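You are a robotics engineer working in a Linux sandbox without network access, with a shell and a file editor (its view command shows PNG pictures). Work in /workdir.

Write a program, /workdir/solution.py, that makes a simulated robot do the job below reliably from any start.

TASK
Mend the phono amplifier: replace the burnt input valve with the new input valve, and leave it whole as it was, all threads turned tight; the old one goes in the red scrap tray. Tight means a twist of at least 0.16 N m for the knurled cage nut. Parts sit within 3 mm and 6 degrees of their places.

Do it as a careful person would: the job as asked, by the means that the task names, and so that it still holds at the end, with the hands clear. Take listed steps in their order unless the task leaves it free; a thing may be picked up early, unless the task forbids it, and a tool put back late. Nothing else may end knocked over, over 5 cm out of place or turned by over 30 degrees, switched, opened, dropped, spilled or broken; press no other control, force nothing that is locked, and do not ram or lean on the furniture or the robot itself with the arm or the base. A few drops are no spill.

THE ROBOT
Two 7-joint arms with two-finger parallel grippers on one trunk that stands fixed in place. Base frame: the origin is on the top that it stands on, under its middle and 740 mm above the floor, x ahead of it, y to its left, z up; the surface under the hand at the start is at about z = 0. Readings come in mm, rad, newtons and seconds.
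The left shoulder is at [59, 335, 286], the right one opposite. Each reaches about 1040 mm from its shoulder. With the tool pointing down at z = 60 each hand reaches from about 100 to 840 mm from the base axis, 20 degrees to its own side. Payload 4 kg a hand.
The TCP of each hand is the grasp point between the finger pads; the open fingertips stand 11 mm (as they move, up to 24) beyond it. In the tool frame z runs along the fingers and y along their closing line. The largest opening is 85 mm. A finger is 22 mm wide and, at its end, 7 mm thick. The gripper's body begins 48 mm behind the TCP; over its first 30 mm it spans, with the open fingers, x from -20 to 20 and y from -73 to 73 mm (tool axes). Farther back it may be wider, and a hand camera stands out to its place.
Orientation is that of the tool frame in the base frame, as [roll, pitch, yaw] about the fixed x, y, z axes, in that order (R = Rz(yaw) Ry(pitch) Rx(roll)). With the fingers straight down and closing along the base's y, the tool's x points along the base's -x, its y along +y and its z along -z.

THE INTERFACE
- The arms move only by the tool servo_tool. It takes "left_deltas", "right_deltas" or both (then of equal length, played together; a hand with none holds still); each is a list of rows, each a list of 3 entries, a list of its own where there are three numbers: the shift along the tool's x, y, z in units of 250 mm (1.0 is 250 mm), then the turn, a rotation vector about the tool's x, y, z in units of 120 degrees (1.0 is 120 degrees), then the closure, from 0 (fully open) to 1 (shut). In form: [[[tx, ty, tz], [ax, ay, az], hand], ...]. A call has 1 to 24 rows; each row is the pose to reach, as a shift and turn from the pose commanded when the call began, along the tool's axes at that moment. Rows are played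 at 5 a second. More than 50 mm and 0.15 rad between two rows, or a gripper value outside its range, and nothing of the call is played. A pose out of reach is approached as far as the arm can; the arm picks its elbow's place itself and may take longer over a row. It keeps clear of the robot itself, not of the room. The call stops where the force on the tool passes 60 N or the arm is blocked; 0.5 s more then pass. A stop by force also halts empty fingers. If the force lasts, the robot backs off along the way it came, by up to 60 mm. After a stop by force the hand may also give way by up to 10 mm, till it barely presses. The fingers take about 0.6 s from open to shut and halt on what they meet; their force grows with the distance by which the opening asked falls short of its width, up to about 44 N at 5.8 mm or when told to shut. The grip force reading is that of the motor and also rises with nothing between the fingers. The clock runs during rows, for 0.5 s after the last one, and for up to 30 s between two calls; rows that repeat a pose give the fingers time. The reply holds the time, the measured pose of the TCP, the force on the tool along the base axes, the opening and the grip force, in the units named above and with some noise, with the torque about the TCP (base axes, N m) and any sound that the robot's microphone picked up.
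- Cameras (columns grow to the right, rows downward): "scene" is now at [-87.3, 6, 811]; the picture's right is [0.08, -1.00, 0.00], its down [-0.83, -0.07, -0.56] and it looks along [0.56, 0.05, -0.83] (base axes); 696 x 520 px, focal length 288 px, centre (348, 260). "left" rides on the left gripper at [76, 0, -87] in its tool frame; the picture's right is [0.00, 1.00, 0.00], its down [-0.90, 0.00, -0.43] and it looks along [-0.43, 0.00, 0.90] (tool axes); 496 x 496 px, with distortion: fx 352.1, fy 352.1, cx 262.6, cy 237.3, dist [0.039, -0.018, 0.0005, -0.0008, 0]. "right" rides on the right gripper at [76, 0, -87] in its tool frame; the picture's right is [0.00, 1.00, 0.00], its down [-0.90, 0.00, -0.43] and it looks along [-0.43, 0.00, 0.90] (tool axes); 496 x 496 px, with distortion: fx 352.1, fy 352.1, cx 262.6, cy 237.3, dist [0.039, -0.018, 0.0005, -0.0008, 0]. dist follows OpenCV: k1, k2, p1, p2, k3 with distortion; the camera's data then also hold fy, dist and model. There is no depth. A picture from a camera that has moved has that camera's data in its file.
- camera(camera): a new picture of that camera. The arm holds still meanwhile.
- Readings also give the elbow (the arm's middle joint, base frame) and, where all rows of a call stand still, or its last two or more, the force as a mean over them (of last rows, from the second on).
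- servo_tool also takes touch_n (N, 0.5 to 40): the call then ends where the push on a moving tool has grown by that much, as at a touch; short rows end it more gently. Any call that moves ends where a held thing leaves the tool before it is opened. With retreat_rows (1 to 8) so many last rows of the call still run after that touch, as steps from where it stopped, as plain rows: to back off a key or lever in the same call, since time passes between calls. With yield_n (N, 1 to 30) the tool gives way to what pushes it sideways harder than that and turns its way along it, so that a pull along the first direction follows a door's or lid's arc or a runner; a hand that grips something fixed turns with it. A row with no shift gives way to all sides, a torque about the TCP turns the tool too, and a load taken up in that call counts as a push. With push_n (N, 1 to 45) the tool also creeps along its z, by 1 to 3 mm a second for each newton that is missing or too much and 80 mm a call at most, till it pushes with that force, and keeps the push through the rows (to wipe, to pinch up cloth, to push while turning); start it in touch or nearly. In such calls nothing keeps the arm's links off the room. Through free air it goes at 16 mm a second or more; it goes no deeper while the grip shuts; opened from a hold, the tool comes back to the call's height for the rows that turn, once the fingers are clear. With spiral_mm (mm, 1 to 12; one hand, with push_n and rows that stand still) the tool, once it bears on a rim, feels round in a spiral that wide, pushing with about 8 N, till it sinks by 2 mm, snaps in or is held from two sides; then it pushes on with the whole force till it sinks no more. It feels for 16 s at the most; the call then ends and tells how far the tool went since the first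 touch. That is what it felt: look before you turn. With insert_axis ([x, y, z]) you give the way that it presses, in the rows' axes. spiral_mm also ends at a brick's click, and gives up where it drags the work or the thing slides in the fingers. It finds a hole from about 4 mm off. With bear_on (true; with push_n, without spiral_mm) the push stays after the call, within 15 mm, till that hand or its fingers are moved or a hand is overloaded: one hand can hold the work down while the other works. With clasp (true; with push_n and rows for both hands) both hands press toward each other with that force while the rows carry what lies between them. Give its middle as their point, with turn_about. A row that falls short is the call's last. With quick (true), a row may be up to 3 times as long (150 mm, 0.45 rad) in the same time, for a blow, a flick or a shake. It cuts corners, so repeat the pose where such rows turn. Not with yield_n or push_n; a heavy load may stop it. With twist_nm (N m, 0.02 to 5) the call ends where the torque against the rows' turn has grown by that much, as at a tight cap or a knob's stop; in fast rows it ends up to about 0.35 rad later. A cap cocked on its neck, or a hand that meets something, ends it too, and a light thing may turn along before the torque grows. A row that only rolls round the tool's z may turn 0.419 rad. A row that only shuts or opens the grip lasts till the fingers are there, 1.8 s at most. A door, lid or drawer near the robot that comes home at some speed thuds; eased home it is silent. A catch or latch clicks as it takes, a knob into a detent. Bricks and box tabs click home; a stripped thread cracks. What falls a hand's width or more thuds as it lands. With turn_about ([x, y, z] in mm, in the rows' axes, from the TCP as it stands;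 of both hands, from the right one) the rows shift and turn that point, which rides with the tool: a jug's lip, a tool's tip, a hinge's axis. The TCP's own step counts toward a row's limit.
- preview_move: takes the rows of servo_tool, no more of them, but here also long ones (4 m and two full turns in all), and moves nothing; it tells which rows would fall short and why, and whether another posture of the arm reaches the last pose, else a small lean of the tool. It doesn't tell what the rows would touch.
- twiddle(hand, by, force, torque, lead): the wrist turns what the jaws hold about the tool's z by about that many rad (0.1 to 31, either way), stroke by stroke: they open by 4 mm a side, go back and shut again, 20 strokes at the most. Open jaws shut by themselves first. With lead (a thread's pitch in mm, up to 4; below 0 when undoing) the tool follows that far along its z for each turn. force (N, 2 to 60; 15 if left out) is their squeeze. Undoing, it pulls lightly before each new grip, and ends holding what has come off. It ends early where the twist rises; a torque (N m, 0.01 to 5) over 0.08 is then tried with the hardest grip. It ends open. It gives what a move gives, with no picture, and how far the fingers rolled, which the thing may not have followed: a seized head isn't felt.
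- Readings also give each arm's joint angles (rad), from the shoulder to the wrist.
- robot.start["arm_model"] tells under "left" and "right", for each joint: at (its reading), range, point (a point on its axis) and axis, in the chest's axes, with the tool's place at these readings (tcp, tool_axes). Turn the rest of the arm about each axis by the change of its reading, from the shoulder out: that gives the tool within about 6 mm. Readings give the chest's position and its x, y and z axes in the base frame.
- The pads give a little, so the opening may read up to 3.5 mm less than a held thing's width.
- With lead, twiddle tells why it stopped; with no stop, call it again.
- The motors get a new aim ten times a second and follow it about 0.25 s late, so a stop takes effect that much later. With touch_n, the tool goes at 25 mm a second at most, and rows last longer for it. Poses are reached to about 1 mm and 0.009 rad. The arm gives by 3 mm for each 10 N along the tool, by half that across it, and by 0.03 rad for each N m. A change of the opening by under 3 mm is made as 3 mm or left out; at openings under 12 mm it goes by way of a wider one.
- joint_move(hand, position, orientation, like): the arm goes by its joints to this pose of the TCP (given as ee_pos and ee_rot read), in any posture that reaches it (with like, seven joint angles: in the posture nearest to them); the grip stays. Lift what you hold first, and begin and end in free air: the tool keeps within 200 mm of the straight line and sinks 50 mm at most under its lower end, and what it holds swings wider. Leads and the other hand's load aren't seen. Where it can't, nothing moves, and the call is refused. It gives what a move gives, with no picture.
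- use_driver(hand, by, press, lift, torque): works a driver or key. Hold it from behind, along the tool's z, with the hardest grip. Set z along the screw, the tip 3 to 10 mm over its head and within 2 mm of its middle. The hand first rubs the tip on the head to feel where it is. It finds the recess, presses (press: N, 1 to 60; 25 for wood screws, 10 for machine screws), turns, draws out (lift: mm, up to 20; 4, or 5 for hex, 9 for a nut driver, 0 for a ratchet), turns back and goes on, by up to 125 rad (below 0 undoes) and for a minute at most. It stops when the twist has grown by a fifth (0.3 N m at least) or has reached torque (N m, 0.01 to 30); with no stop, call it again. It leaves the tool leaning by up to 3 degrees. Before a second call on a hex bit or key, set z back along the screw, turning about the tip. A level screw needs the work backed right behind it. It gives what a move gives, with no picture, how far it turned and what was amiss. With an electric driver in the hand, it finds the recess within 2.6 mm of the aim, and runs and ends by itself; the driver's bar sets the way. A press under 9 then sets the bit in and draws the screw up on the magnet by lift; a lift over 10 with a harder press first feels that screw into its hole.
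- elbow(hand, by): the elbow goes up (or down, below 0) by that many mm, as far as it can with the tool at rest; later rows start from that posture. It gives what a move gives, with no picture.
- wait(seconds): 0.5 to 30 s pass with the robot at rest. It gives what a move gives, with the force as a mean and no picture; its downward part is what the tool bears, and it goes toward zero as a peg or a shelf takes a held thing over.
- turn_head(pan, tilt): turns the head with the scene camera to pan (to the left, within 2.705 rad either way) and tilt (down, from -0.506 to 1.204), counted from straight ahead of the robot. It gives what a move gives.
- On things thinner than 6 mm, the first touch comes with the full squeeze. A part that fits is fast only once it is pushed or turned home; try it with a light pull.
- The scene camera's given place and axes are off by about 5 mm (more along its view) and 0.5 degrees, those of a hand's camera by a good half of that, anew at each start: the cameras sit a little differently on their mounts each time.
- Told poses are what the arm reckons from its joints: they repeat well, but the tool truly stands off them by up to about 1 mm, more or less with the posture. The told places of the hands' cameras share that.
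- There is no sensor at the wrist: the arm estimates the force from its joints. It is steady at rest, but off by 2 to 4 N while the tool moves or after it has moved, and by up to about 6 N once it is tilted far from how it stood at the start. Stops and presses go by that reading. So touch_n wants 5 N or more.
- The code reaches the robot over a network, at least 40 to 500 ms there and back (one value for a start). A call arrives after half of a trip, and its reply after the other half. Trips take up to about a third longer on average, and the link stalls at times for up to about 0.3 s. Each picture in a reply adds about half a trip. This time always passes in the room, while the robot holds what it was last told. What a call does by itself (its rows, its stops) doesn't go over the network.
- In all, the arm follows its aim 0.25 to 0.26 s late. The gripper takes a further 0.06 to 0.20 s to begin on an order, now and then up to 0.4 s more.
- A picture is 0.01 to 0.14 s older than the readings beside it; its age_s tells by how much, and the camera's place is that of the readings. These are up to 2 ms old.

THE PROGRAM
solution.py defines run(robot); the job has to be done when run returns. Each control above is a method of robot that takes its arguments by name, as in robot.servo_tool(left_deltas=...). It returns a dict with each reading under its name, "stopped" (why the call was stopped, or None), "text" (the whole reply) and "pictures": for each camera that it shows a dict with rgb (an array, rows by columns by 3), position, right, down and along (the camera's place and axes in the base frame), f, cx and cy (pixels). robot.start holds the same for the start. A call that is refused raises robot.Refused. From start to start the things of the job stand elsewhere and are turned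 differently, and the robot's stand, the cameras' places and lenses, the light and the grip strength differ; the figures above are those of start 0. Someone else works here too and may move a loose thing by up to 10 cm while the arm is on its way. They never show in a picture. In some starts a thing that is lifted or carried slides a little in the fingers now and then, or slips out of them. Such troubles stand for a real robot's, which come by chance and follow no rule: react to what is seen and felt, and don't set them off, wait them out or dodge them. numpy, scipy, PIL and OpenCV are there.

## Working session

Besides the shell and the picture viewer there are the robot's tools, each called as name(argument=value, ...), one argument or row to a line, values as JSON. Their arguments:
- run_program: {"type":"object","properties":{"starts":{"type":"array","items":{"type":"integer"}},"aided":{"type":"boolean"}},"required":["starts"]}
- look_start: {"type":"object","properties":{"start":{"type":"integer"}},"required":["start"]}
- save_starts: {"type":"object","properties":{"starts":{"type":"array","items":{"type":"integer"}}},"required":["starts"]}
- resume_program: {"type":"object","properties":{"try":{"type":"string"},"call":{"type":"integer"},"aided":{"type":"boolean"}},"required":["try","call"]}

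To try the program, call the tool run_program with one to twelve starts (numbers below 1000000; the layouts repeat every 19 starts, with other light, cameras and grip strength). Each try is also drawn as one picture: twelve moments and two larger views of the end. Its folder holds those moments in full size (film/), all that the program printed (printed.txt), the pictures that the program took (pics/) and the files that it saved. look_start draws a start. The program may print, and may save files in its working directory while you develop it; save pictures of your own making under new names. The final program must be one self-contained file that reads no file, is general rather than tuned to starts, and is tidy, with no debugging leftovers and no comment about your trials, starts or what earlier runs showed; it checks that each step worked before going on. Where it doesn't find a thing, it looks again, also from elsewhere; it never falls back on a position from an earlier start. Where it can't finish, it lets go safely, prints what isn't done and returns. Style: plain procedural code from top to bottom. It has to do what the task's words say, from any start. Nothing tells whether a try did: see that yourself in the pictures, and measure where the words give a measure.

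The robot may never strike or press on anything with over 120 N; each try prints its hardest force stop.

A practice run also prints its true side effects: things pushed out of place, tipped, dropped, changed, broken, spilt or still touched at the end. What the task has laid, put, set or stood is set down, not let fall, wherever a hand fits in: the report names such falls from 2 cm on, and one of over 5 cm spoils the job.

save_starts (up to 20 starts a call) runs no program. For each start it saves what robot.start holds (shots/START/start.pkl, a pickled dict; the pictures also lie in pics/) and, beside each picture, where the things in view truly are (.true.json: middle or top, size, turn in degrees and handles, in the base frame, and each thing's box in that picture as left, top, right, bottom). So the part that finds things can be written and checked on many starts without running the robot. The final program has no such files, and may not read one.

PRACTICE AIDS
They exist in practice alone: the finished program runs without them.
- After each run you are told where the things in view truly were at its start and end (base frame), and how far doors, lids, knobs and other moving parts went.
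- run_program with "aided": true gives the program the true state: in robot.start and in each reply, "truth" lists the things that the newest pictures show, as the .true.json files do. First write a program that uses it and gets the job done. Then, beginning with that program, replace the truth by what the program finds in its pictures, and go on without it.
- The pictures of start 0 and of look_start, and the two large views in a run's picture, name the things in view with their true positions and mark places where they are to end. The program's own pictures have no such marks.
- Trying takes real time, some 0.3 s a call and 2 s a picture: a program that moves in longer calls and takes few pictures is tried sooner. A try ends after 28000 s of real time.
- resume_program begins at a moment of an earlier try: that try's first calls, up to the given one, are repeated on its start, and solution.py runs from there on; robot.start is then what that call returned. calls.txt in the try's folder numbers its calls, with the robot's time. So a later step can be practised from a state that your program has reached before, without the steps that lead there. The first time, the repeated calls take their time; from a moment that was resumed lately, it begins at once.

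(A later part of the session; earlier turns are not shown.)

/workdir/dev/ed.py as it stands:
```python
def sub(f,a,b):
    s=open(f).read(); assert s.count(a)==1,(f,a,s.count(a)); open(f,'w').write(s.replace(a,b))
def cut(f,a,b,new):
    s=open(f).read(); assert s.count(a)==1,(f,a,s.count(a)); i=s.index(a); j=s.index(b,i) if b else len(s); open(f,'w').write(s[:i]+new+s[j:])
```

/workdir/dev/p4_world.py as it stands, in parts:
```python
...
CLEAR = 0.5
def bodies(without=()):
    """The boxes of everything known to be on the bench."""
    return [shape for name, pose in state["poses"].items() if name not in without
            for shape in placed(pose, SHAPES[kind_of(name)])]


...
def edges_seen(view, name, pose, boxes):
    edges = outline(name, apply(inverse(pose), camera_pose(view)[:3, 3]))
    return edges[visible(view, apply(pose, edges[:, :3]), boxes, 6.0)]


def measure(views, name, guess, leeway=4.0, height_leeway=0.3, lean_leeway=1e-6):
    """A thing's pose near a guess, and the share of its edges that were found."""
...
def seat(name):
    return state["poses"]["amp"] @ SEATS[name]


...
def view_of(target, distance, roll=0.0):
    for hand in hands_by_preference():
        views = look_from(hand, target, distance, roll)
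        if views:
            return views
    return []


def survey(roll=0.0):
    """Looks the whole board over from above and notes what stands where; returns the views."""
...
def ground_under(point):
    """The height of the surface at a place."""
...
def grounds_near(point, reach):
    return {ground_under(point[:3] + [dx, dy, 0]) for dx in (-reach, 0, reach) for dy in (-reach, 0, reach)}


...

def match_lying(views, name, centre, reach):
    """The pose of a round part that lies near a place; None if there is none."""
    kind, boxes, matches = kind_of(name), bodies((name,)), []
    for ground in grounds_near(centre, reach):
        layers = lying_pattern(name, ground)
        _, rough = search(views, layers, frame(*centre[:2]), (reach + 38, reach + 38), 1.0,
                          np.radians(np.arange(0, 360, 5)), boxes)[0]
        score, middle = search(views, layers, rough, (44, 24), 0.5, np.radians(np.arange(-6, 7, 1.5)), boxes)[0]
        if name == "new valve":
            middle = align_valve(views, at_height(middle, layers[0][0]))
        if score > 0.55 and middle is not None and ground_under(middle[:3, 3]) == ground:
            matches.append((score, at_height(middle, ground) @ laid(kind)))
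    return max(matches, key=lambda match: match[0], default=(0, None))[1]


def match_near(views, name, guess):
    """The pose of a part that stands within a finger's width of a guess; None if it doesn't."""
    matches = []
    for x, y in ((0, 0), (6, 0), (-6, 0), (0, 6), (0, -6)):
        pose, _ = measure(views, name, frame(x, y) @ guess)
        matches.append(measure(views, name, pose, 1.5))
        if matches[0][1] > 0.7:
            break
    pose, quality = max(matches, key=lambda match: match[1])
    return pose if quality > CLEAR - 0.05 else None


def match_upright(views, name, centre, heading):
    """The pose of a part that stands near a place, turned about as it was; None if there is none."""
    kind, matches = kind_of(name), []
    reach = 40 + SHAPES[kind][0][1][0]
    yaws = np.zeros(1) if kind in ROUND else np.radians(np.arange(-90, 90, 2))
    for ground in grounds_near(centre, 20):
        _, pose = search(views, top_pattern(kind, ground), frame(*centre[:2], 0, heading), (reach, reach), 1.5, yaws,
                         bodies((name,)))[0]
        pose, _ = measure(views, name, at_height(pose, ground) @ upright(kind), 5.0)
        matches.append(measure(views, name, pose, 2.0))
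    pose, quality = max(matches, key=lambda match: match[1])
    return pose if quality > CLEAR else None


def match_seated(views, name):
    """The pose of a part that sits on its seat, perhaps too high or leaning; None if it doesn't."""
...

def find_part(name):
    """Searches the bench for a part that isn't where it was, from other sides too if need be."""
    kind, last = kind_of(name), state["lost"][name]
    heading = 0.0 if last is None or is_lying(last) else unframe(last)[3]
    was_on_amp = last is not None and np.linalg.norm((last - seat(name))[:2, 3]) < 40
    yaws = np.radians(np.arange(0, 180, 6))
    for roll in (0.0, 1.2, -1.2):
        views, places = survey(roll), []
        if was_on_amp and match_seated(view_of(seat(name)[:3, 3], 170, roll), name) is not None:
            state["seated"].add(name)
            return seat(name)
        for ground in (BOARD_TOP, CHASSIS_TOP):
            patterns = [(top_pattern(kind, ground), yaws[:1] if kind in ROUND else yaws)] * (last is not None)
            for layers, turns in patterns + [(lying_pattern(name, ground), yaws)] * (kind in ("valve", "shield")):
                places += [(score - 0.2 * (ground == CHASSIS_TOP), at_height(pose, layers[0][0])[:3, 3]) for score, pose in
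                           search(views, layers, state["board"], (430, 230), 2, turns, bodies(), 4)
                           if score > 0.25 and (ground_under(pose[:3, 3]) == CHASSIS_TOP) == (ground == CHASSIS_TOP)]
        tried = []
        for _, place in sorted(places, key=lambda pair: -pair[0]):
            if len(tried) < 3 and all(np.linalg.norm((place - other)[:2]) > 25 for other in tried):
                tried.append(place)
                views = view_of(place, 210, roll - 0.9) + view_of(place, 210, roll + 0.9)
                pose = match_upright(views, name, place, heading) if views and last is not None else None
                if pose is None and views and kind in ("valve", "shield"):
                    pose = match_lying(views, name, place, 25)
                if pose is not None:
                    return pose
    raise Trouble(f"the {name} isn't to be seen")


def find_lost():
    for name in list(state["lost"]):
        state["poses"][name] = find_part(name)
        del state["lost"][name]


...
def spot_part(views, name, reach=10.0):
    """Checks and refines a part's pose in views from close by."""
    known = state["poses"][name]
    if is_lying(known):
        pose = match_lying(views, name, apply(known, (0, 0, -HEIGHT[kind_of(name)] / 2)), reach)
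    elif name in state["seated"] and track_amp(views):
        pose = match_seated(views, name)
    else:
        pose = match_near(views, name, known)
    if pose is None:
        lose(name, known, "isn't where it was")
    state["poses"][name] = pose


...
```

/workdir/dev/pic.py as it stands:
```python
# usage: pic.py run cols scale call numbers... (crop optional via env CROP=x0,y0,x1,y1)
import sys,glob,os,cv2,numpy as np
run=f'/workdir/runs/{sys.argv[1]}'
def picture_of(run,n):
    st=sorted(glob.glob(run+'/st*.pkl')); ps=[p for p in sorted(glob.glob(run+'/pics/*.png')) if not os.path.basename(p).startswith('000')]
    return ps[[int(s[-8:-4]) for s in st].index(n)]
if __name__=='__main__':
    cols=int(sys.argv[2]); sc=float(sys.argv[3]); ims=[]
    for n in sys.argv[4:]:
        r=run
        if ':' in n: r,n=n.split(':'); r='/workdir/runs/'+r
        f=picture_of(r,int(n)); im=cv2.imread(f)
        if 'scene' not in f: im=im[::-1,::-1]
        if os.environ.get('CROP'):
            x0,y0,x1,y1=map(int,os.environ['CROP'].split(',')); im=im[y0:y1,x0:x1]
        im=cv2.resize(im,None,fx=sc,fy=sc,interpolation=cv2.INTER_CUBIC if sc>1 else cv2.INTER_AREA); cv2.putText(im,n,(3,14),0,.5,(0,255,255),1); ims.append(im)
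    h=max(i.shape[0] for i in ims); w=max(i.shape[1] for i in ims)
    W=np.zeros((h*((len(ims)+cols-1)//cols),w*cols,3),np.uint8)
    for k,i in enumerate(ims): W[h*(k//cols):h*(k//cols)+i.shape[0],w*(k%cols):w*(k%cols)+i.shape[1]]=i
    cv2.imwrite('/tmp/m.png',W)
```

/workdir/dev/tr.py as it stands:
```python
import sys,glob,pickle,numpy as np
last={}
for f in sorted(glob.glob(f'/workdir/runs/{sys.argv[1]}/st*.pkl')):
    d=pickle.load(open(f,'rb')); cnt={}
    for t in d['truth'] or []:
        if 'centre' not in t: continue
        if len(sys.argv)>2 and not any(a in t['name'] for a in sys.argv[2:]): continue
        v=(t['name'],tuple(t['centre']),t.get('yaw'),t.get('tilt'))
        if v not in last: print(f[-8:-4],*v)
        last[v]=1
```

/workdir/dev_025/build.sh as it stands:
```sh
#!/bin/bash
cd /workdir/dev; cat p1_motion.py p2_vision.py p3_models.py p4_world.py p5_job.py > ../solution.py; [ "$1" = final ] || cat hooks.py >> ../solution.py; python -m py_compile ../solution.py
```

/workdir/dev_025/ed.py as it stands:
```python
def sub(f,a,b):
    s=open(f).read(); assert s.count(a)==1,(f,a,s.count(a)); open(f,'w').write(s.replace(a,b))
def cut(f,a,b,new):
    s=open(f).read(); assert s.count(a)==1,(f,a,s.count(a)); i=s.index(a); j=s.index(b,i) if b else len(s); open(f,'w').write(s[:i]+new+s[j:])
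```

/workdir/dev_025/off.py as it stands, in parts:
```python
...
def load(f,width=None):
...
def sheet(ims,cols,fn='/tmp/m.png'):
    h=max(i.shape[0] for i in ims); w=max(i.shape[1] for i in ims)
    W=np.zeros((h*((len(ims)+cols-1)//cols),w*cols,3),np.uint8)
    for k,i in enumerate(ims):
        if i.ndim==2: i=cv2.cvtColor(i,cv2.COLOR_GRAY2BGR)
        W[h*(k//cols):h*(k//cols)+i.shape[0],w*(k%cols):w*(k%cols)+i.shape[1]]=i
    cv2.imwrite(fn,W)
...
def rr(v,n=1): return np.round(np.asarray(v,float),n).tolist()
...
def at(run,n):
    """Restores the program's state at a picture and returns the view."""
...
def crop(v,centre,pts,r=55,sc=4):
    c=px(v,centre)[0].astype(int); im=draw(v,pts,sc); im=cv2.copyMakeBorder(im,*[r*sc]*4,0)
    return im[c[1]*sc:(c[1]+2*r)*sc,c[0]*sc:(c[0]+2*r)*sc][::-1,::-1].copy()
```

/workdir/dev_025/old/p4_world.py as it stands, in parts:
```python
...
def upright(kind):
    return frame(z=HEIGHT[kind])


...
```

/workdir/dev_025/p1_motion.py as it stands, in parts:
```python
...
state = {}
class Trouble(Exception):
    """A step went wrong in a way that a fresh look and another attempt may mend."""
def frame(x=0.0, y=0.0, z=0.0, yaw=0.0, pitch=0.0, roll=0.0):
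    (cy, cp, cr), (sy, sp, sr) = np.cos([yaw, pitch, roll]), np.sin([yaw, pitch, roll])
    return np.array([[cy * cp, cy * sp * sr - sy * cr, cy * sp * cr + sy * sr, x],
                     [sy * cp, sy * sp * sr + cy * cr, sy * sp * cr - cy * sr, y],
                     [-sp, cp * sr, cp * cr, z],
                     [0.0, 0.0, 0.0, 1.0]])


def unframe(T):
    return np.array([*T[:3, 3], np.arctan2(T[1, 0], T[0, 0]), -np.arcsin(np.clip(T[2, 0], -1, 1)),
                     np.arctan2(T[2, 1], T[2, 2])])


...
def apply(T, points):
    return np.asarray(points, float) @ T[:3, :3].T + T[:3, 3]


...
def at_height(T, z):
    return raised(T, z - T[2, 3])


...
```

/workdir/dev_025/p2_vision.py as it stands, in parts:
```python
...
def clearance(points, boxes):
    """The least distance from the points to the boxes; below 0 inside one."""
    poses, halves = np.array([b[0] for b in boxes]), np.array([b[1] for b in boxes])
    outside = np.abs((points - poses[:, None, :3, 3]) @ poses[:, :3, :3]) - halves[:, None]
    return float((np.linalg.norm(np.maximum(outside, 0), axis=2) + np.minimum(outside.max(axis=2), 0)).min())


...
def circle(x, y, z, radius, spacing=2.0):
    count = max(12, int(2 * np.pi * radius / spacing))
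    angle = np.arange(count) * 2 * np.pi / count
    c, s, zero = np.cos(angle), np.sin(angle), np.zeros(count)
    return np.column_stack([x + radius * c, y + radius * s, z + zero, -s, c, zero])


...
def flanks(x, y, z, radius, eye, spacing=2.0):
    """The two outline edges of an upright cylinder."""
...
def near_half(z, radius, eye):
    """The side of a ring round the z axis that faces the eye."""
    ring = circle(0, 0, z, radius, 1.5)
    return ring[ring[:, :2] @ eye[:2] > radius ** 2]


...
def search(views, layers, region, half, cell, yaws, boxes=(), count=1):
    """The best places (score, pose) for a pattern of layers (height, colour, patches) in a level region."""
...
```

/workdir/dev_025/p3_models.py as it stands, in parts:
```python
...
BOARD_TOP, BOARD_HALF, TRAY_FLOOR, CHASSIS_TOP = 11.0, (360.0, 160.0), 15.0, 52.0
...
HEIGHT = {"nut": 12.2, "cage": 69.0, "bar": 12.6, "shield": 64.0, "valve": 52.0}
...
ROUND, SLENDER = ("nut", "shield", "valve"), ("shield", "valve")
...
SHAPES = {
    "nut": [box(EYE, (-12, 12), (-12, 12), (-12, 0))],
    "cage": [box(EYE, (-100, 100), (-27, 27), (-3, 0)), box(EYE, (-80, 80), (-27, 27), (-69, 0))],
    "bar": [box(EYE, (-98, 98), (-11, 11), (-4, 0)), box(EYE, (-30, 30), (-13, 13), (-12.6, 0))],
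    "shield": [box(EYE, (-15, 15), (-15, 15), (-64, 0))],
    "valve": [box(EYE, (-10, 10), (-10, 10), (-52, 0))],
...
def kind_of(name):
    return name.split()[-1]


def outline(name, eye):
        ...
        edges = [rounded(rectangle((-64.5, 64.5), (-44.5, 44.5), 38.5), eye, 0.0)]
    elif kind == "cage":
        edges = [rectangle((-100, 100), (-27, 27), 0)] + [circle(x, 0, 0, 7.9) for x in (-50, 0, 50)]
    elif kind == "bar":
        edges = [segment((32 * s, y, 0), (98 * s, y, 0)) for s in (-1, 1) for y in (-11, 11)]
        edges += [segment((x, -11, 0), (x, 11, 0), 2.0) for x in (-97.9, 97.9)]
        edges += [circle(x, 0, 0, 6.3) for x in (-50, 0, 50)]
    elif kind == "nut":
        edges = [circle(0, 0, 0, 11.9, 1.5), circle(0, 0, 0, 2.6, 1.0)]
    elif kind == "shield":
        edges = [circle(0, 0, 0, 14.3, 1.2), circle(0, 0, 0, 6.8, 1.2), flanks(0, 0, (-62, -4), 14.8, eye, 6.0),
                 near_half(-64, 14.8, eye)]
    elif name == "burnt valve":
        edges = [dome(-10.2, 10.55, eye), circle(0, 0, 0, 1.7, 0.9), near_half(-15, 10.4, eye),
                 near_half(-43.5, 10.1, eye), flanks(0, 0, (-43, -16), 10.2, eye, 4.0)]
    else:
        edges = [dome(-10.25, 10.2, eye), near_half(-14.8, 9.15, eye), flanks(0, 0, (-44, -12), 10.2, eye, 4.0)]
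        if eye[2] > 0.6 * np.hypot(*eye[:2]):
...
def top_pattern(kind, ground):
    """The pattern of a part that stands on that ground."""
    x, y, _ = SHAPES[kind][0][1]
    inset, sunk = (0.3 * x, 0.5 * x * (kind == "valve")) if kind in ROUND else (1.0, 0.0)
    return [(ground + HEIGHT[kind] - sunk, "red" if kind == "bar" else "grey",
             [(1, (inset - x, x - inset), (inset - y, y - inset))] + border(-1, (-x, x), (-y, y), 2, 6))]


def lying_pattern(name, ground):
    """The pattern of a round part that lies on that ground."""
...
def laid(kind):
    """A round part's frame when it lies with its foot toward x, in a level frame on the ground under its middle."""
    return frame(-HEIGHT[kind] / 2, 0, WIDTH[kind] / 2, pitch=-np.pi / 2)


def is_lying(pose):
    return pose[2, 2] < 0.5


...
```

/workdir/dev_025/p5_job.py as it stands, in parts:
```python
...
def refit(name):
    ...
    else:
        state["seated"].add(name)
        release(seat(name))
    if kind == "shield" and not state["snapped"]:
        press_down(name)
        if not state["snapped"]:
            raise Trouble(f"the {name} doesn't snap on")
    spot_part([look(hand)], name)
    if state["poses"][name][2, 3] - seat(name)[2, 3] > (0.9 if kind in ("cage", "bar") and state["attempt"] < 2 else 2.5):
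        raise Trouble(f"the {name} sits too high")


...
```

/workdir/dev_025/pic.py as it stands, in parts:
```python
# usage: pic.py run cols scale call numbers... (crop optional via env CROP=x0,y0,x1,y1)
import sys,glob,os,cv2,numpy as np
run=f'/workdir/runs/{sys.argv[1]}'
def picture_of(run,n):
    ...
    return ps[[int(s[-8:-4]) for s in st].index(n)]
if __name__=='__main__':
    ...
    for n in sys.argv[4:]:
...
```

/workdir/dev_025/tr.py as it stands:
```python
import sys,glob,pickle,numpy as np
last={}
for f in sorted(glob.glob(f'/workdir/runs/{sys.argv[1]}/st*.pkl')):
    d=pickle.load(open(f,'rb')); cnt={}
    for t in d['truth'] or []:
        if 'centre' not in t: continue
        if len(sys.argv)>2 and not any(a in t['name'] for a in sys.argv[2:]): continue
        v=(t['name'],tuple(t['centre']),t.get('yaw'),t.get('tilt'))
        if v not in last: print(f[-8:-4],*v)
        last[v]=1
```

```bash
cd /workdir/dev; cat > /tmp/e.py <<'E'
from ed import *
sub('p4_world.py','''def match_lying(views''','''def is_apart(name, pose):
    """Whether a part's middle, at this pose, lies outside all other known things."""
    return clearance(apply(pose, [(0, 0, -HEIGHT[kind_of(name)] / 2)]), bodies((name,))) > 3


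def match_lying(views''')
sub('p4_world.py','''            matches.append((score, at_height(middle, ground) @ laid(kind)))
    return max(matches,''','''            matches.append((score, at_height(middle, ground) @ laid(kind)))
    matches = [match for match in matches if is_apart(name, match[1])]
    return max(matches,''')
sub('p4_world.py','''    return pose if quality > CLEAR else None


def match_seated''','''    return pose if quality > CLEAR and is_apart(name, pose) else None


def match_seated''')
sub('p5_job.py','''    if state["poses"][name][2, 3] - seat(name)[2, 3] > (0.9 if kind in ("cage", "bar") and state["attempt"] < 2 else 2.5):
''','''    height = state["poses"][name][2, 3] - seat(name)[2, 3]
    if height > 2.5 or (kind in ("cage", "bar") and state["attempt"] < 2 and (height + short) / 2 > 0.9):
''')
E
PYTHONPATH=. python /tmp/e.py; for r in 022_start45 022_start49 025_start44; do echo == $r; grep -n -B7 -m1 "left the fingers" /workdir/runs/$r/log.txt | cut -c1-200; done; grep -l "left the fingers" /workdir/runs/*/log.txt; grep -h "left the fingers" /workdir/runs/*/log.txt
```

```text
== 022_start45
584- > stand_up first nut
585-  = choose_grip bar (right,[0.0, 0.0, 13.0][180.0, -0.0, 0.0]^) 
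586-  = choose_spot bar right None 
587-  = choose_spot first nut right [199.8, -67.8, 23.2][73.6, -0.0, 0.0] cpu2.0
588-  > set_down [199.8, -67.8, 23.2][73.6, -0.0, 0.0]
589-   #214 t464 joint r 0  [245.5, -116.8, 200.0][-41.6, -0.1, 0.1] F [1.3, -0.5, 1.4] Tz -0.12 w 22.4 g 41.8 q [-0.1, 0.0, 1.6] el85 
590-   #215 t466 joint r 0  [240.8, -110.3, 200.5][-57.3, 0.1, -0.1] F [0.1, 0.0, 0.8] Tz -0.2 w 0.0 g 30.1 q [-0.1, 0.0, 1.3] el85 ['heard: thud, thud', 'stopped (right hand): the held thing left the
591:   !! Trouble the first nut has left the fingers
== 022_start49
445-   #184 t450 servo r 23  [511.9, 101.3, 157.0][114.9, -0.3, -0.3] F [1.5, -0.2, -2.0] Tz -0.07 w 32.5 g 0.0 q [0.9, -0.7, -1.5] el34 
446-   #185 t459 servo r 23  [511.7, 102.5, 157.7][115.0, 0.1, -0.4] F [0.9, -2.8, 0.1] Tz -0.1 w 31.9 g 0.1 q [1.0, -0.8, -1.5] el32 
447-   #186 t467 servo r 23  [511.7, 102.0, 158.2][115.0, -0.2, -0.3] F [0.3, 0.0, -0.2] Tz -0.1 w 32.9 g 0.1 q [1.0, -0.8, -1.5] el32 
448-   #187 t494 twidd r 0 {'by': -20, 'lead': -0.8, 'force': 30} [511.5, 101.7, 163.9][25.0, -0.3, 0.0] F [1.7, 0.9, -2.2] Tz -0.25 w 23.9 g 42.8 q [-0.3, 0.3, 2.7] el39 ['fingers rolled: -7.854', 's
449-  #188 t497 servo r 10  [511.1, 102.0, 199.4][25.0, -0.3, 0.1] F [0.3, -0.5, -0.3] Tz -0.2 w 0.0 g 34.4 q [-0.3, 0.3, 2.7] el40 ['heard: thud', 'stopped in row 10 (right hand): the held thing left
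450-  > check_load
451-   #189 camera right
452:   !! Trouble the second nut has left the fingers
== 025_start44
405-   #179 t427 servo r 23  [530.2, -0.9, 159.7][106.3, -0.0, -0.2] F [0.2, 0.8, -1.0] Tz -0.03 w 32.4 g 0.2 q [1.0, -0.8, -1.4] el37 
406-   #180 t435 servo r 23  [530.1, 0.1, 159.9][106.2, 0.1, -0.1] F [0.4, 1.6, -1.2] Tz -0.1 w 32.4 g 0.0 q [1.0, -0.8, -1.4] el37 
407-   #181 t443 servo r 23  [530.5, -0.4, 160.8][106.3, -0.1, -0.3] F [-1.0, 1.1, -0.8] Tz -0.16 w 32.4 g 0.0 q [1.0, -0.8, -1.4] el37 
408-   #182 t470 twidd r 0 {'by': -20, 'lead': -0.8, 'force': 30} [529.0, 0.2, 166.8][36.6, -0.3, -0.0] F [0.7, 0.8, -2.4] Tz -0.24 w 23.8 g 44.7 q [-0.5, 0.4, 2.9] el45 ['fingers rolled: -8.203', 'st
409-  #183 t473 servo r 10  [529.2, 0.6, 194.1][36.6, -0.3, -0.0] F [0.4, 1.2, -2.1] Tz -0.29 w 0.0 g 35.6 q [-0.5, 0.3, 2.9] el47 ['stopped in row 9 (right hand): the held thing left the tool; the co
410-  > check_load
411-   #184 camera right
412:   !! Trouble the second nut has left the fingers
/workdir/runs/014_start1/log.txt
/workdir/runs/015_start1/log.txt
/workdir/runs/018_start29/log.txt
/workdir/runs/022_start45/log.txt
/workdir/runs/022_start49/log.txt
/workdir/runs/025_start44/log.txt
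   !! Trouble the new valve has left the fingers
 !! Trouble the cage has left the fingers
   !! Trouble the second nut has left the fingers
   !! Trouble the first nut has left the fingers
   !! Trouble the second nut has left the fingers
   !! Trouble the second nut has left the fingers
```

```bash
cd /workdir; python - <<'E'
import cv2,glob,numpy as np
fs=[glob.glob(f'/workdir/shots/{i}/pics/*scene.png')[0] for i in range(12)]
ims=[cv2.resize(cv2.imread(f),None,fx=.62,fy=.62,interpolation=cv2.INTER_AREA) for f in fs]
cv2.imwrite('/tmp/m.png',np.vstack([np.hstack(ims[i:i+4]) for i in (0,4,8)]))
E
sed -n 591,680p runs/022_start45/log.txt | grep -n "camera\|Trouble\|match_" | head -40; cd dev; python tr.py 022_start45 nut | head -20
```

```text
1:   !! Trouble the first nut has left the fingers
9:  #220 camera right
13:  #224 camera right
17:  #228 camera right
20:  #231 camera right
34: #236 camera right
41: = match_seated first nut None 
46: #239 camera right
50: #243 camera right
56: = match_upright first nut None 
61: #248 camera right
66: #253 camera right
72: = match_upright first nut None 
78: #259 camera right
82: #263 camera right
88: = match_upright first nut None 
0014 knurled cage nut (268.0, -140.0, 134.0) 2.0 0
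0014 knurled cage nut (444.0, -135.0, 134.0) 2.0 0
0213 knurled cage nut (268.0, -141.0, 179.0) 46.0 0
0220 knurled cage nut (131.0, 117.0, 6.0) 87.0 180
```

View /tmp/m.png

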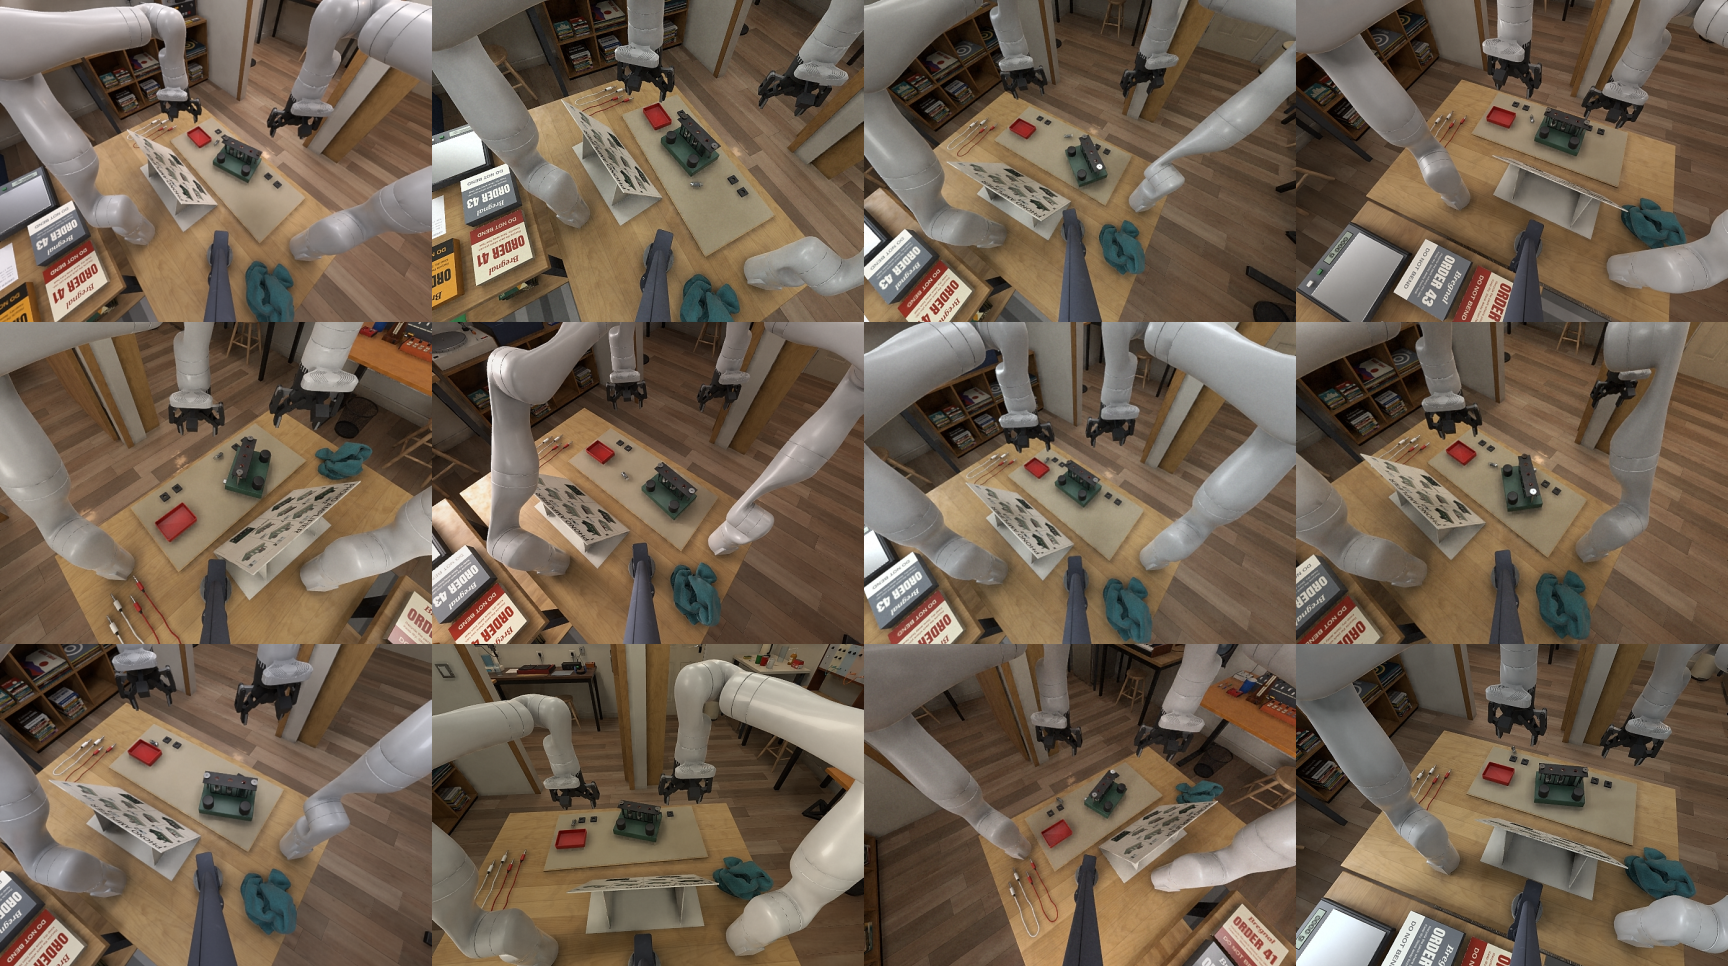

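```bash
cd /workdir/dev; python tr.py 022_start49 nut | head; python tr.py 018_start29 nut | head -20;  grep -n "camera" /workdir/runs/022_start49/log.txt | sed -n '28,45p' | awk '{print $2}' | tr '\n' ' '; python pic.py 022_start45 3 1.1 220 224 022_start49:189 022_start49:196 228 231 2>&1 | tail -1
```

```text
0015 knurled cage nut (552.0, -69.0, 134.0) 103.0 0
0015 knurled cage nut (511.0, 102.0, 134.0) 103.0 0
0159 knurled cage nut (552.0, -69.0, 179.0) 130.0 0
0164 knurled cage nut (596.0, -268.0, 41.0) -124.0 1
0169 knurled cage nut (597.0, -267.0, 17.0) -124.0 0
0189 knurled cage nut (598.0, -267.0, 17.0) -124.0 0
0189 knurled cage nut (477.0, 214.0, 23.0) -32.0 95
0195 knurled cage nut (477.0, 215.0, 22.0) -20.0 90
0006 knurled cage nut (513.0, -41.0, 134.0) 156.0 0
0006 knurled cage nut (352.0, 30.0, 134.0) 156.0 0
0088 knurled cage nut (513.0, -40.0, 179.0) -106.0 0
0091 knurled cage nut (253.0, -20.0, 41.0) 64.0 1
0096 knurled cage nut (254.0, -20.0, 17.0) 64.0 0
0112 knurled cage nut (350.0, 29.0, 139.0) -138.0 0
#145 #147 #159 #164 #169 #175 #177 #189 #195 #198 #201 #205 #210 #214 #218 #224 #228 #232 ValueError: 196 is not in list
```

```bash
cd /workdir/dev; python pic.py 022_start45 3 1.1 220 224 228 022_start49:189 022_start49:195 022_start49:198
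```

```text
(no output)
```

View /tmp/m.png

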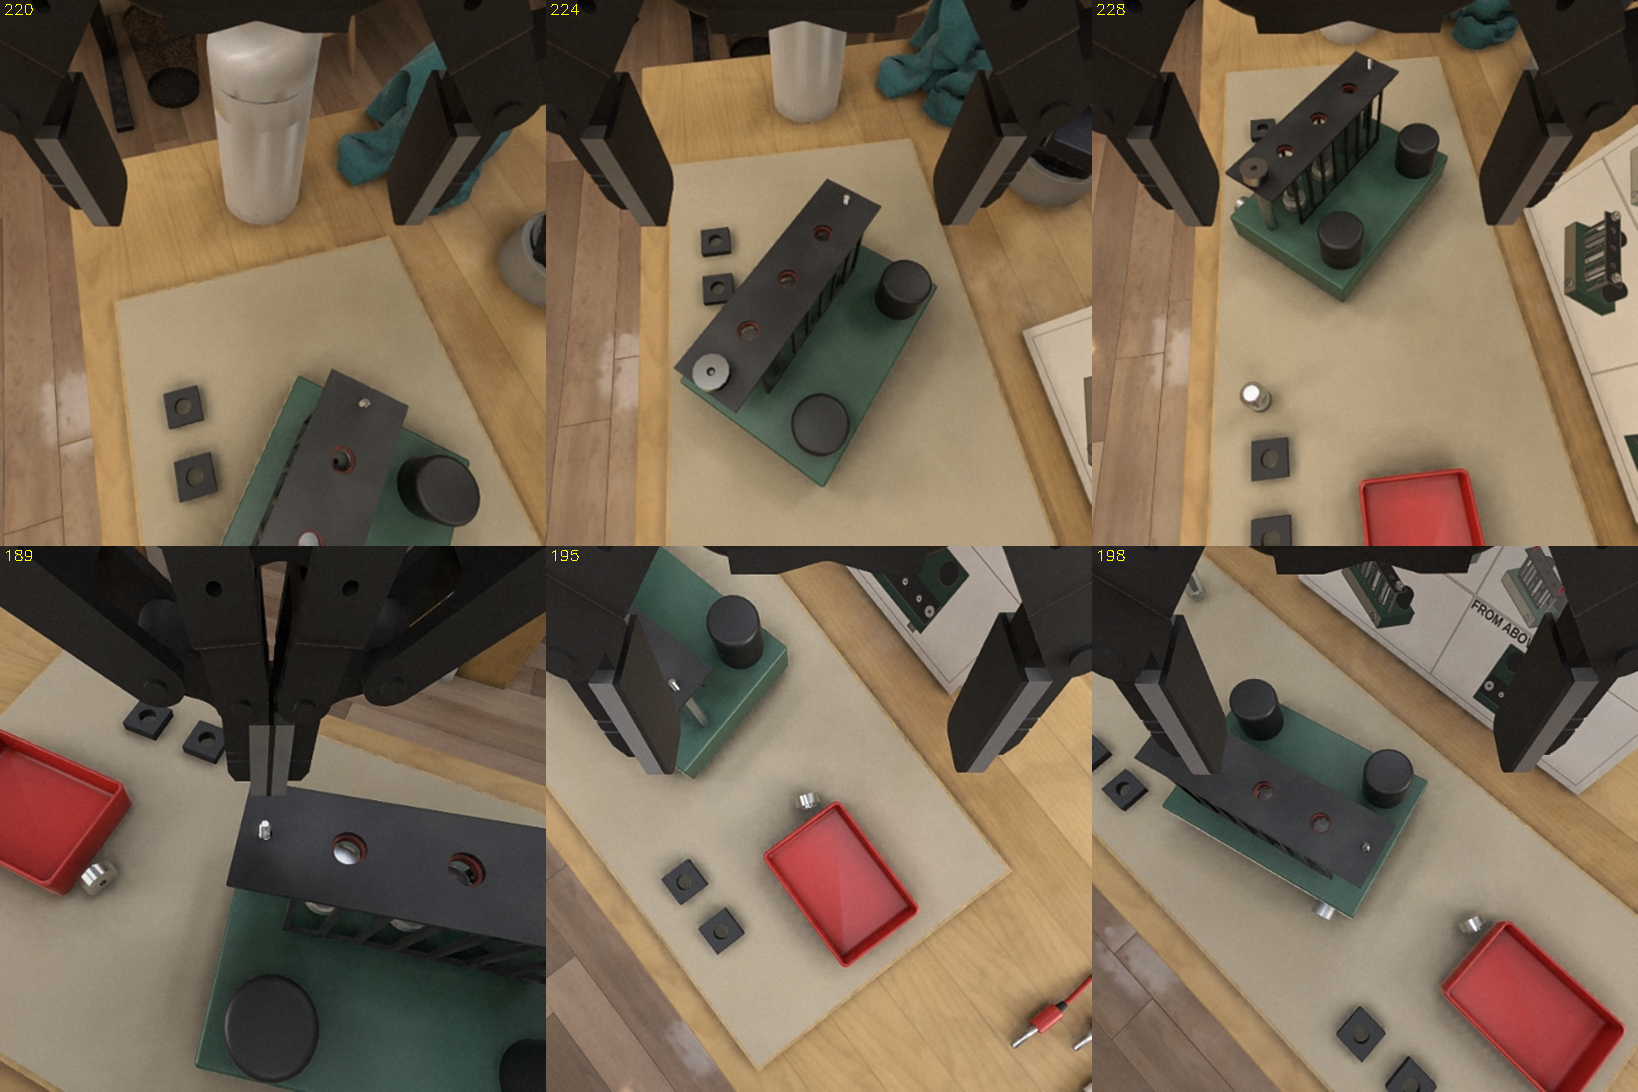

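```bash
cd /workdir/dev; cat > /tmp/e.py <<'E'
from ed import *
sub('p3_models.py','''        edges = [circle(0, 0, 0, 11.9, 1.5), circle(0, 0, 0, 2.6, 1.0)]
''','''        near, far = (0, -12.2) if eye[2] > -6.1 else (-12.2, 0)
        edges = [circle(0, 0, near, 11.9, 1.5), circle(0, 0, near, 2.6, 1.0)]
        if abs(eye[2]) < 0.9 * np.hypot(*eye[:2]):
            edges += [near_half(far, 11.9, eye), flanks(0, 0, (near, far), 11.9, eye, 1.5)]
''')
cut('p4_world.py','def match_near(','def match_upright','')
sub('p4_world.py','''def match_lying(views''','''def best_match(views, name, guesses, least=CLEAR):
    """The pose that fits a part's edges best, found from several guesses; None if none fits."""
    matches = [(None, least)]
    for guess in guesses:
        pose, quality = measure(views, name, measure(views, name, guess, 4.5)[0], 1.5)
        if is_apart(name, pose):
            matches.append((pose, quality))
        if matches[-1][1] > 0.8:
            break
    return max(matches, key=lambda match: match[1])[0]


def around(pose):
    return [frame(x, y) @ pose for x, y in ((0, 0), (6, 0), (-6, 0), (0, 6), (0, -6))]


def match_lying(views''')
sub('p4_world.py','match_near(views, name, known)','best_match(views, name, around(known), CLEAR - 0.05)')
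E
PYTHONPATH=. python /tmp/e.py
sed -n 452,560p /workdir/runs/022_start49/log.txt | grep "camera\|measure second\|match_\|search" | cut -c1-200 | head -40
```

```text
  #195 camera right
  #198 camera right
  #201 camera right
  #205 camera right
  = search ((0.98,[501.2, 294.1, 0.0][89.6, -0.0, 0.0])) 
 #210 camera right
 = measure second nut ([511.3, 102.1, 139.2][103.2, -0.0, 0.0],0.32) 
 = measure second nut ([511.6, 102.2, 141.2][103.2, -0.0, 0.0],0.32) 
 = measure second nut ([510.9, 102.1, 146.3][103.2, -0.0, 0.0],0.20) 
 = match_seated second nut None 
 = search ((0.47,[477.3, 216.3, 0.0][89.7, -0.0, 0.0]),(0.41,[611.1, -184.4, 0.0][89.7, -0.0, 0.0]),(0.40,[617.3, -144.5, 0.0][89.7, -0.0, 0.0]),(0.40,[619.5, 251.5, 0.0][89.7, -0.0, 0.0])) 
 = search ((0.55,[609.6, 261.6, 0.0][89.7, -0.0, 0.0]),(0.47,[566.7, 99.8, 0.0][89.7, -0.0, 0.0]),(0.39,[609.3, 207.6, 0.0][89.7, -0.0, 0.0]),(0.37,[291.7, -74.7, 0.0][89.7, -0.0, 0.0])) 
 #214 camera right
 #218 camera right
 = search ((0.49,[476.6, 213.0, 0.0][13.2, -0.0, 0.0])) 
 = measure second nut ([479.0, 216.6, 23.2][13.2, -0.0, 0.0],0.30) 
 = measure second nut ([479.1, 216.8, 23.2][13.2, -0.0, 0.0],0.32) 
 = search ((0.49,[476.2, 214.5, 0.0][13.2, -0.0, 0.0])) 
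 = measure second nut ([477.9, 219.3, 27.2][13.2, -0.0, 0.0],0.37) 
 = measure second nut ([477.8, 218.8, 27.2][13.2, -0.0, 0.0],0.36) 
 = match_upright second nut None 
 #224 camera right
 #228 camera right
 = search ((0.57,[611.0, -144.4, 0.0][13.2, -0.0, 0.0])) 
 = measure second nut ([614.7, -144.5, 23.2][13.2, -0.0, 0.0],0.28) 
 = measure second nut ([614.7, -144.5, 23.1][13.2, -0.0, 0.0],0.28) 
 = match_upright second nut None 
 #232 camera right
 #237 camera right
 = search ((0.64,[612.3, -188.8, 0.0][13.2, -0.0, 0.0])) 
 = measure second nut ([614.4, -189.0, 23.2][13.2, -0.0, 0.0],0.27) 
 = measure second nut ([614.4, -188.9, 23.1][13.2, -0.0, 0.0],0.28) 
 = match_upright second nut None 
  #241 camera right
  #245 camera right
  #249 camera right
  #252 camera right
```

```bash
cd /workdir/dev; sed -i "s#^_d=.*#_d='/workdir/dev'#" off.py; cat > /tmp/t71.py <<'E'
exec(open('/workdir/dev/off.py').read())
for run in sorted(glob.glob('/workdir/runs/02[25]_start*')):
    f=sorted(glob.glob(run+'/st*.pkl'))[25]; d=pickle.load(open(f,'rb'))
    print(run[-11:],[rr(p[:2,3],0) for n,p in d['poses'].items() if 'block' in n])
E
python /tmp/t71.py; grep -h -A3 "measure board" /workdir/runs/022_start49/log.txt | grep search | head -2 | cut -c1-250
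```

```text
022_start38 [[378.0, -220.0], [335.0, -262.0], [667.0, 58.0], [623.0, 16.0]]
022_start39 [[660.0, 67.0], [373.0, -211.0], [330.0, -252.0], [617.0, 25.0]]
022_start43 [[363.0, -223.0], [651.0, 56.0], [320.0, -264.0], [608.0, 14.0]]
022_start44 [[342.0, -241.0], [384.0, -198.0], [664.0, 86.0], [622.0, 44.0]]
022_start45 [[367.0, -228.0], [655.0, 47.0], [323.0, -270.0], [612.0, 6.0]]
022_start46 [[390.0, -208.0], [667.0, 82.0], [626.0, 38.0], [350.0, -250.0]]
022_start47 [[633.0, -168.0], [631.0, -108.0], [622.0, 233.0], [620.0, 293.0]]
022_start48 [[559.0, -30.0], [603.0, -73.0], [270.0, 245.0], [314.0, 204.0]]
022_start49 [[619.0, -137.0], [618.0, -197.0], [621.0, 262.0], [621.0, 202.0]]
022_start52 [[340.0, -253.0], [622.0, 29.0], [665.0, 71.0], [381.0, -209.0]]
022_start53 [[385.0, -214.0], [344.0, -258.0], [660.0, 76.0], [619.0, 33.0]]
022_start54 [[353.0, -261.0], [630.0, 28.0], [672.0, 71.0], [395.0, -217.0]]
025_start38 [[379.0, -219.0], [335.0, -261.0], [666.0, 57.0], [623.0, 16.0]]
025_start39 [[373.0, -210.0], [660.0, 67.0], [330.0, -252.0], [617.0, 25.0]]
025_start40 [[354.0, -261.0], [674.0, 67.0], [633.0, 25.0], [395.0, -219.0]]
025_start41 [[634.0, -84.0], [634.0, -144.0], [634.0, 255.0], [634.0, 315.0]]
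025_start42 [[327.0, 221.0], [649.0, -106.0], [607.0, -64.0], [370.0, 179.0]]
025_start44 [[383.0, -199.0], [342.0, -241.0], [664.0, 87.0], [622.0, 44.0]]
025_start46 [[390.0, -208.0], [667.0, 81.0], [626.0, 38.0], [350.0, -250.0]]
025_start50 [[628.0, -111.0], [316.0, 225.0], [587.0, -67.0], [356.0, 181.0]]
025_start51 [[272.0, 244.0], [315.0, 201.0], [555.0, -40.0], [598.0, -82.0]]
025_start52 [[623.0, 29.0], [340.0, -253.0], [666.0, 72.0], [381.0, -210.0]]
025_start55 [[346.0, -267.0], [388.0, -224.0], [622.0, 23.0], [662.0, 66.0]]
025_start56 [[385.0, -211.0], [342.0, -253.0], [672.0, 67.0], [629.0, 25.0]]
  = search ((0.77,[618.6, -137.1, 0.0][89.6, -0.0, 0.0]),(0.76,[618.2, -197.1, 0.0][89.6, -0.0, 0.0]),(0.74,[621.0, 261.9, 0.0][89.6, -0.0, 0.0]),(0.74,[620.7, 201.9, 0.0][89.6, -0.0, 0.0]),..) cpu1.2
 = search ((0.82,[672.1, 278.1, 0.0][-144.4, -0.0, 0.0]),(0.31,[288.1, -51.5, 0.0][89.6, -0.0, 0.0]),(0.30,[291.8, -95.6, 0.0][107.6, -0.0, 0.0]),(0.30,[293.6, 186.4, 0.0][-96.4, -0.0, 0.0])) cpu1.1
```

```bash
cd /workdir/dev; cat > /tmp/e.py <<'E'
from ed import *
cut('p4_world.py','def match_upright(','def match_seated','''def match_standing(views, name, centre, heading):
    """The pose of a part that stands near a place, a nut perhaps on its rim; None if there is none."""
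    kind, guesses = kind_of(name), []
    reach = 40 + SHAPES[kind][0][1][0]
    yaws = np.zeros(1) if kind in ROUND else np.radians(np.arange(-90, 90, 2))
    for ground in grounds_near(centre, 20):
        _, pose = search(views, top_pattern(kind, ground), frame(*centre[:2], 0, heading), (reach, reach), 1.5, yaws,
                         bodies((name,)))[0]
        guesses += around(at_height(pose, ground) @ upright(kind))
        if kind == "nut":
            guesses += [at_height(pose, ground) @ frame(yaw=turn) @ laid(kind) for turn in np.arange(0, np.pi, 0.2)]
    return best_match(views, name, guesses)


''')
cut('p4_world.py','def find_part(','def find_lost','''def likely_places(views, name, may_stand):
    """Up to three places on the board, beside it or on the chassis that look like a part, the likeliest first."""
    kind, yaws, found, places = kind_of(name), np.radians(np.arange(0, 180, 6)), [], []
    for ground in (BOARD_TOP, CHASSIS_TOP):
        patterns = [(top_pattern(kind, ground), yaws[:1] if kind in ROUND else yaws)] * may_stand
        for layers, turns in patterns + [(lying_pattern(name, ground), yaws)] * (kind in SLENDER):
            for score, pose in search(views, layers, state["board"], (430, 230), 2, turns, bodies(), 10):
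                free = clearance(at_height(pose, ground + 8)[None, :3, 3], bodies()) > 2
                if score > 0.2 and free and (ground == BOARD_TOP or ground_under(pose[:3, 3]) == ground):
                    found.append((score - 0.2 * (ground == CHASSIS_TOP), at_height(pose, layers[0][0])[:3, 3]))
    for _, place in sorted(found, key=lambda pair: -pair[0]):
        if all(np.linalg.norm((place - other)[:2]) > 25 for other in places):
            places.append(place)
    return places[:3]


def find_part(name):
    """Searches the bench for a part that isn't where it was, from other sides too if need be."""
    kind, last = kind_of(name), state["lost"][name]
    heading = 0.0 if last is None or is_lying(last) else unframe(last)[3]
    was_on_amp = last is not None and np.linalg.norm((last - seat(name))[:2, 3]) < 40
    for roll in (0.0, 1.2, -1.2):
        views, pose = survey(roll), None
        if was_on_amp and match_seated(view_of(seat(name)[:3, 3], 170, roll), name) is not None:
            state["seated"].add(name)
            return seat(name)
        if kind == "nut" and "cage" in state["seated"]:
            pose = best_match(views, name, [seat("cage") @ frame(x, y, HEIGHT[kind])
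                                            for x in range(-96, 97, 12) for y in (-18, -6, 6, 18)], 0.65)
        for place in likely_places(views, name, last is not None):
            if pose is None:
                views = view_of(place, 210, roll - 0.9) + view_of(place, 210, roll + 0.9)
                pose = match_standing(views, name, place, heading) if views and last is not None else None
            if pose is None and views and kind in SLENDER:
                pose = match_lying(views, name, place, 25)
        if pose is not None:
            return pose
    raise Trouble(f"the {name} isn't to be seen")


''')
sub('p4_world.py','''    if is_lying(known):
        pose = match_lying''','''    if is_lying(known) and kind_of(name) in SLENDER:
        pose = match_lying''')
sub('hooks.py','match_upright','match_standing best_match likely_places')
E
PYTHONPATH=. python /tmp/e.py
cat > /tmp/t72.py <<'E'
exec(open('/workdir/dev/off.py').read())
import time
run='022_start49'; name='second nut'
vs=[at(run,n) for n in (195,198,201,205)]; at(run,210)
print(likely_places(vs,name,True))
t=time.time(); print(best_match(vs, name, [seat("cage") @ frame(x, y, 12.2) for x in range(-96, 97, 12) for y in (-18, -6, 6, 18)], 0.3), time.time()-t)
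vs=[at(run,n) for n in (214,218)]
t=time.time(); p=match_standing(vs,name,np.array([477,216,23.]),0); print(time.time()-t)
print(rr(apply(p,(0,0,-6.1))),rr(p[:3,2],2),measure(vs,name,p,1.5)[1],[t for t in vs[0]['truth'] if 'nut' in t['name'] and 'centre' in t])
ims=[crop(v,p[:3,3],apply(p,edges_seen(v,name,p,bodies())[:,:3]),40,6) for v in vs]+[crop(v,p[:3,3],np.zeros((1,3)),40,6) for v in vs]
sheet(ims,4)
E
python /tmp/t72.py
```

```text
[array([477.32917711, 216.31219442,  23.2       ]), array([ 295.08379038, -190.68979454,   23.2       ]), array([294.73684961, 109.31667145,  23.2       ])]
[[-2.28870041e-01 -9.73456986e-01 -1.11579295e-12  5.48245547e+02]
 [ 9.73456986e-01 -2.28870041e-01 -1.24511863e-12 -2.70977913e+01]
 [ 9.56697855e-13 -1.37114679e-12  1.00000000e+00  1.40194067e+02]
 [ 0.00000000e+00  0.00000000e+00  0.00000000e+00  1.00000000e+00]] 1.870222568511963
1.0443062782287598Traceback (most recent call last):
  File "/tmp/t72.py", line 9, in <module>
    print(rr(apply(p,(0,0,-6.1))),rr(p[:3,2],2),measure(vs,name,p,1.5)[1],[t for t in vs[0]['truth'] if 'nut' in t['name'] and 'centre' in t])
             ~~~~~^^^^^^^^^^^^^^
  File "/workdir/dev/p1_motion.py", line 46, in apply
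    return np.asarray(points, float) @ T[:3, :3].T + T[:3, 3]
                                       ~^^^^^^^^
TypeError: 'NoneType' object is not subscriptable
```

```bash
cd /workdir/dev; cat > /tmp/t72.py <<'E'
exec(open('/workdir/dev/off.py').read())
run='022_start49'; name='second nut'
vs=[at(run,n) for n in (214,218)]
print([t for t in vs[0]['truth'] if 'nut' in t['name'] and 'centre' in t])
R=[]
for turn in np.arange(0,np.pi,0.2):
    g=frame(476.6,213,11,turn)@laid('nut'); p,q=measure(vs,name,measure(vs,name,g,4.5)[0],1.5); R.append((q,p)); print('%.1f %.2f'%(turn,q),rr(apply(p,(0,0,-6.1))),rr(p[:3,2],2))
p=max(R,key=lambda r:r[0])[1]
ims=[crop(v,p[:3,3],apply(p,edges_seen(v,name,p,bodies())[:,:3]),32,6) for v in vs]+[crop(v,p[:3,3],np.zeros((1,3)),32,6) for v in vs]
sheet(ims,4)
E
python /tmp/t72.py
```

```text
[{'name': 'knurled cage nut', 'centre': [598.0, -267.0, 17.0], 'size': [24.0, 24.0, 12.0], 'yaw': -124.0, 'tilt': 0, 'foot_top_z': [11.0, 23.0]}, {'name': 'knurled cage nut', 'centre': [477.0, 215.0, 22.0], 'size': [24.0, 24.0, 12.0], 'yaw': -20.0, 'tilt': 90, 'foot_top_z': [6.0, 38.0]}]
0.0 0.33 [475.3, 214.8, 22.6] [-1.0, 0.02, -0.0]
0.2 0.31 [475.7, 216.2, 22.6] [-0.99, -0.15, -0.0]
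0.4 0.32 [475.6, 215.9, 22.6] [-0.91, -0.41, -0.0]
0.6 0.31 [476.0, 215.5, 22.7] [-0.83, -0.55, -0.0]
0.8 0.35 [476.5, 215.1, 22.6] [-0.66, -0.75, 0.0]
1.0 0.35 [475.6, 215.7, 22.6] [-0.53, -0.85, 0.0]
1.2 0.49 [477.0, 215.2, 22.8] [-0.33, -0.94, 0.0]
1.4 0.40 [477.1, 214.5, 22.7] [-0.14, -0.99, 0.0]
1.6 0.38 [477.1, 214.6, 22.7] [-0.12, -0.99, 0.0]
1.8 0.29 [476.1, 213.9, 22.5] [0.13, -0.99, -0.0]
2.0 0.26 [477.5, 215.6, 22.6] [0.43, -0.9, -0.0]
2.2 0.26 [477.6, 214.3, 22.5] [0.53, -0.85, 0.0]
2.4 0.23 [474.3, 211.6, 22.4] [0.7, -0.71, 0.0]
2.6 0.30 [475.4, 214.2, 22.6] [0.85, -0.53, 0.0]
2.8 0.33 [477.0, 218.3, 22.7] [0.94, -0.34, 0.0]
3.0 0.31 [475.9, 217.6, 22.5] [0.98, -0.19, 0.0]
```

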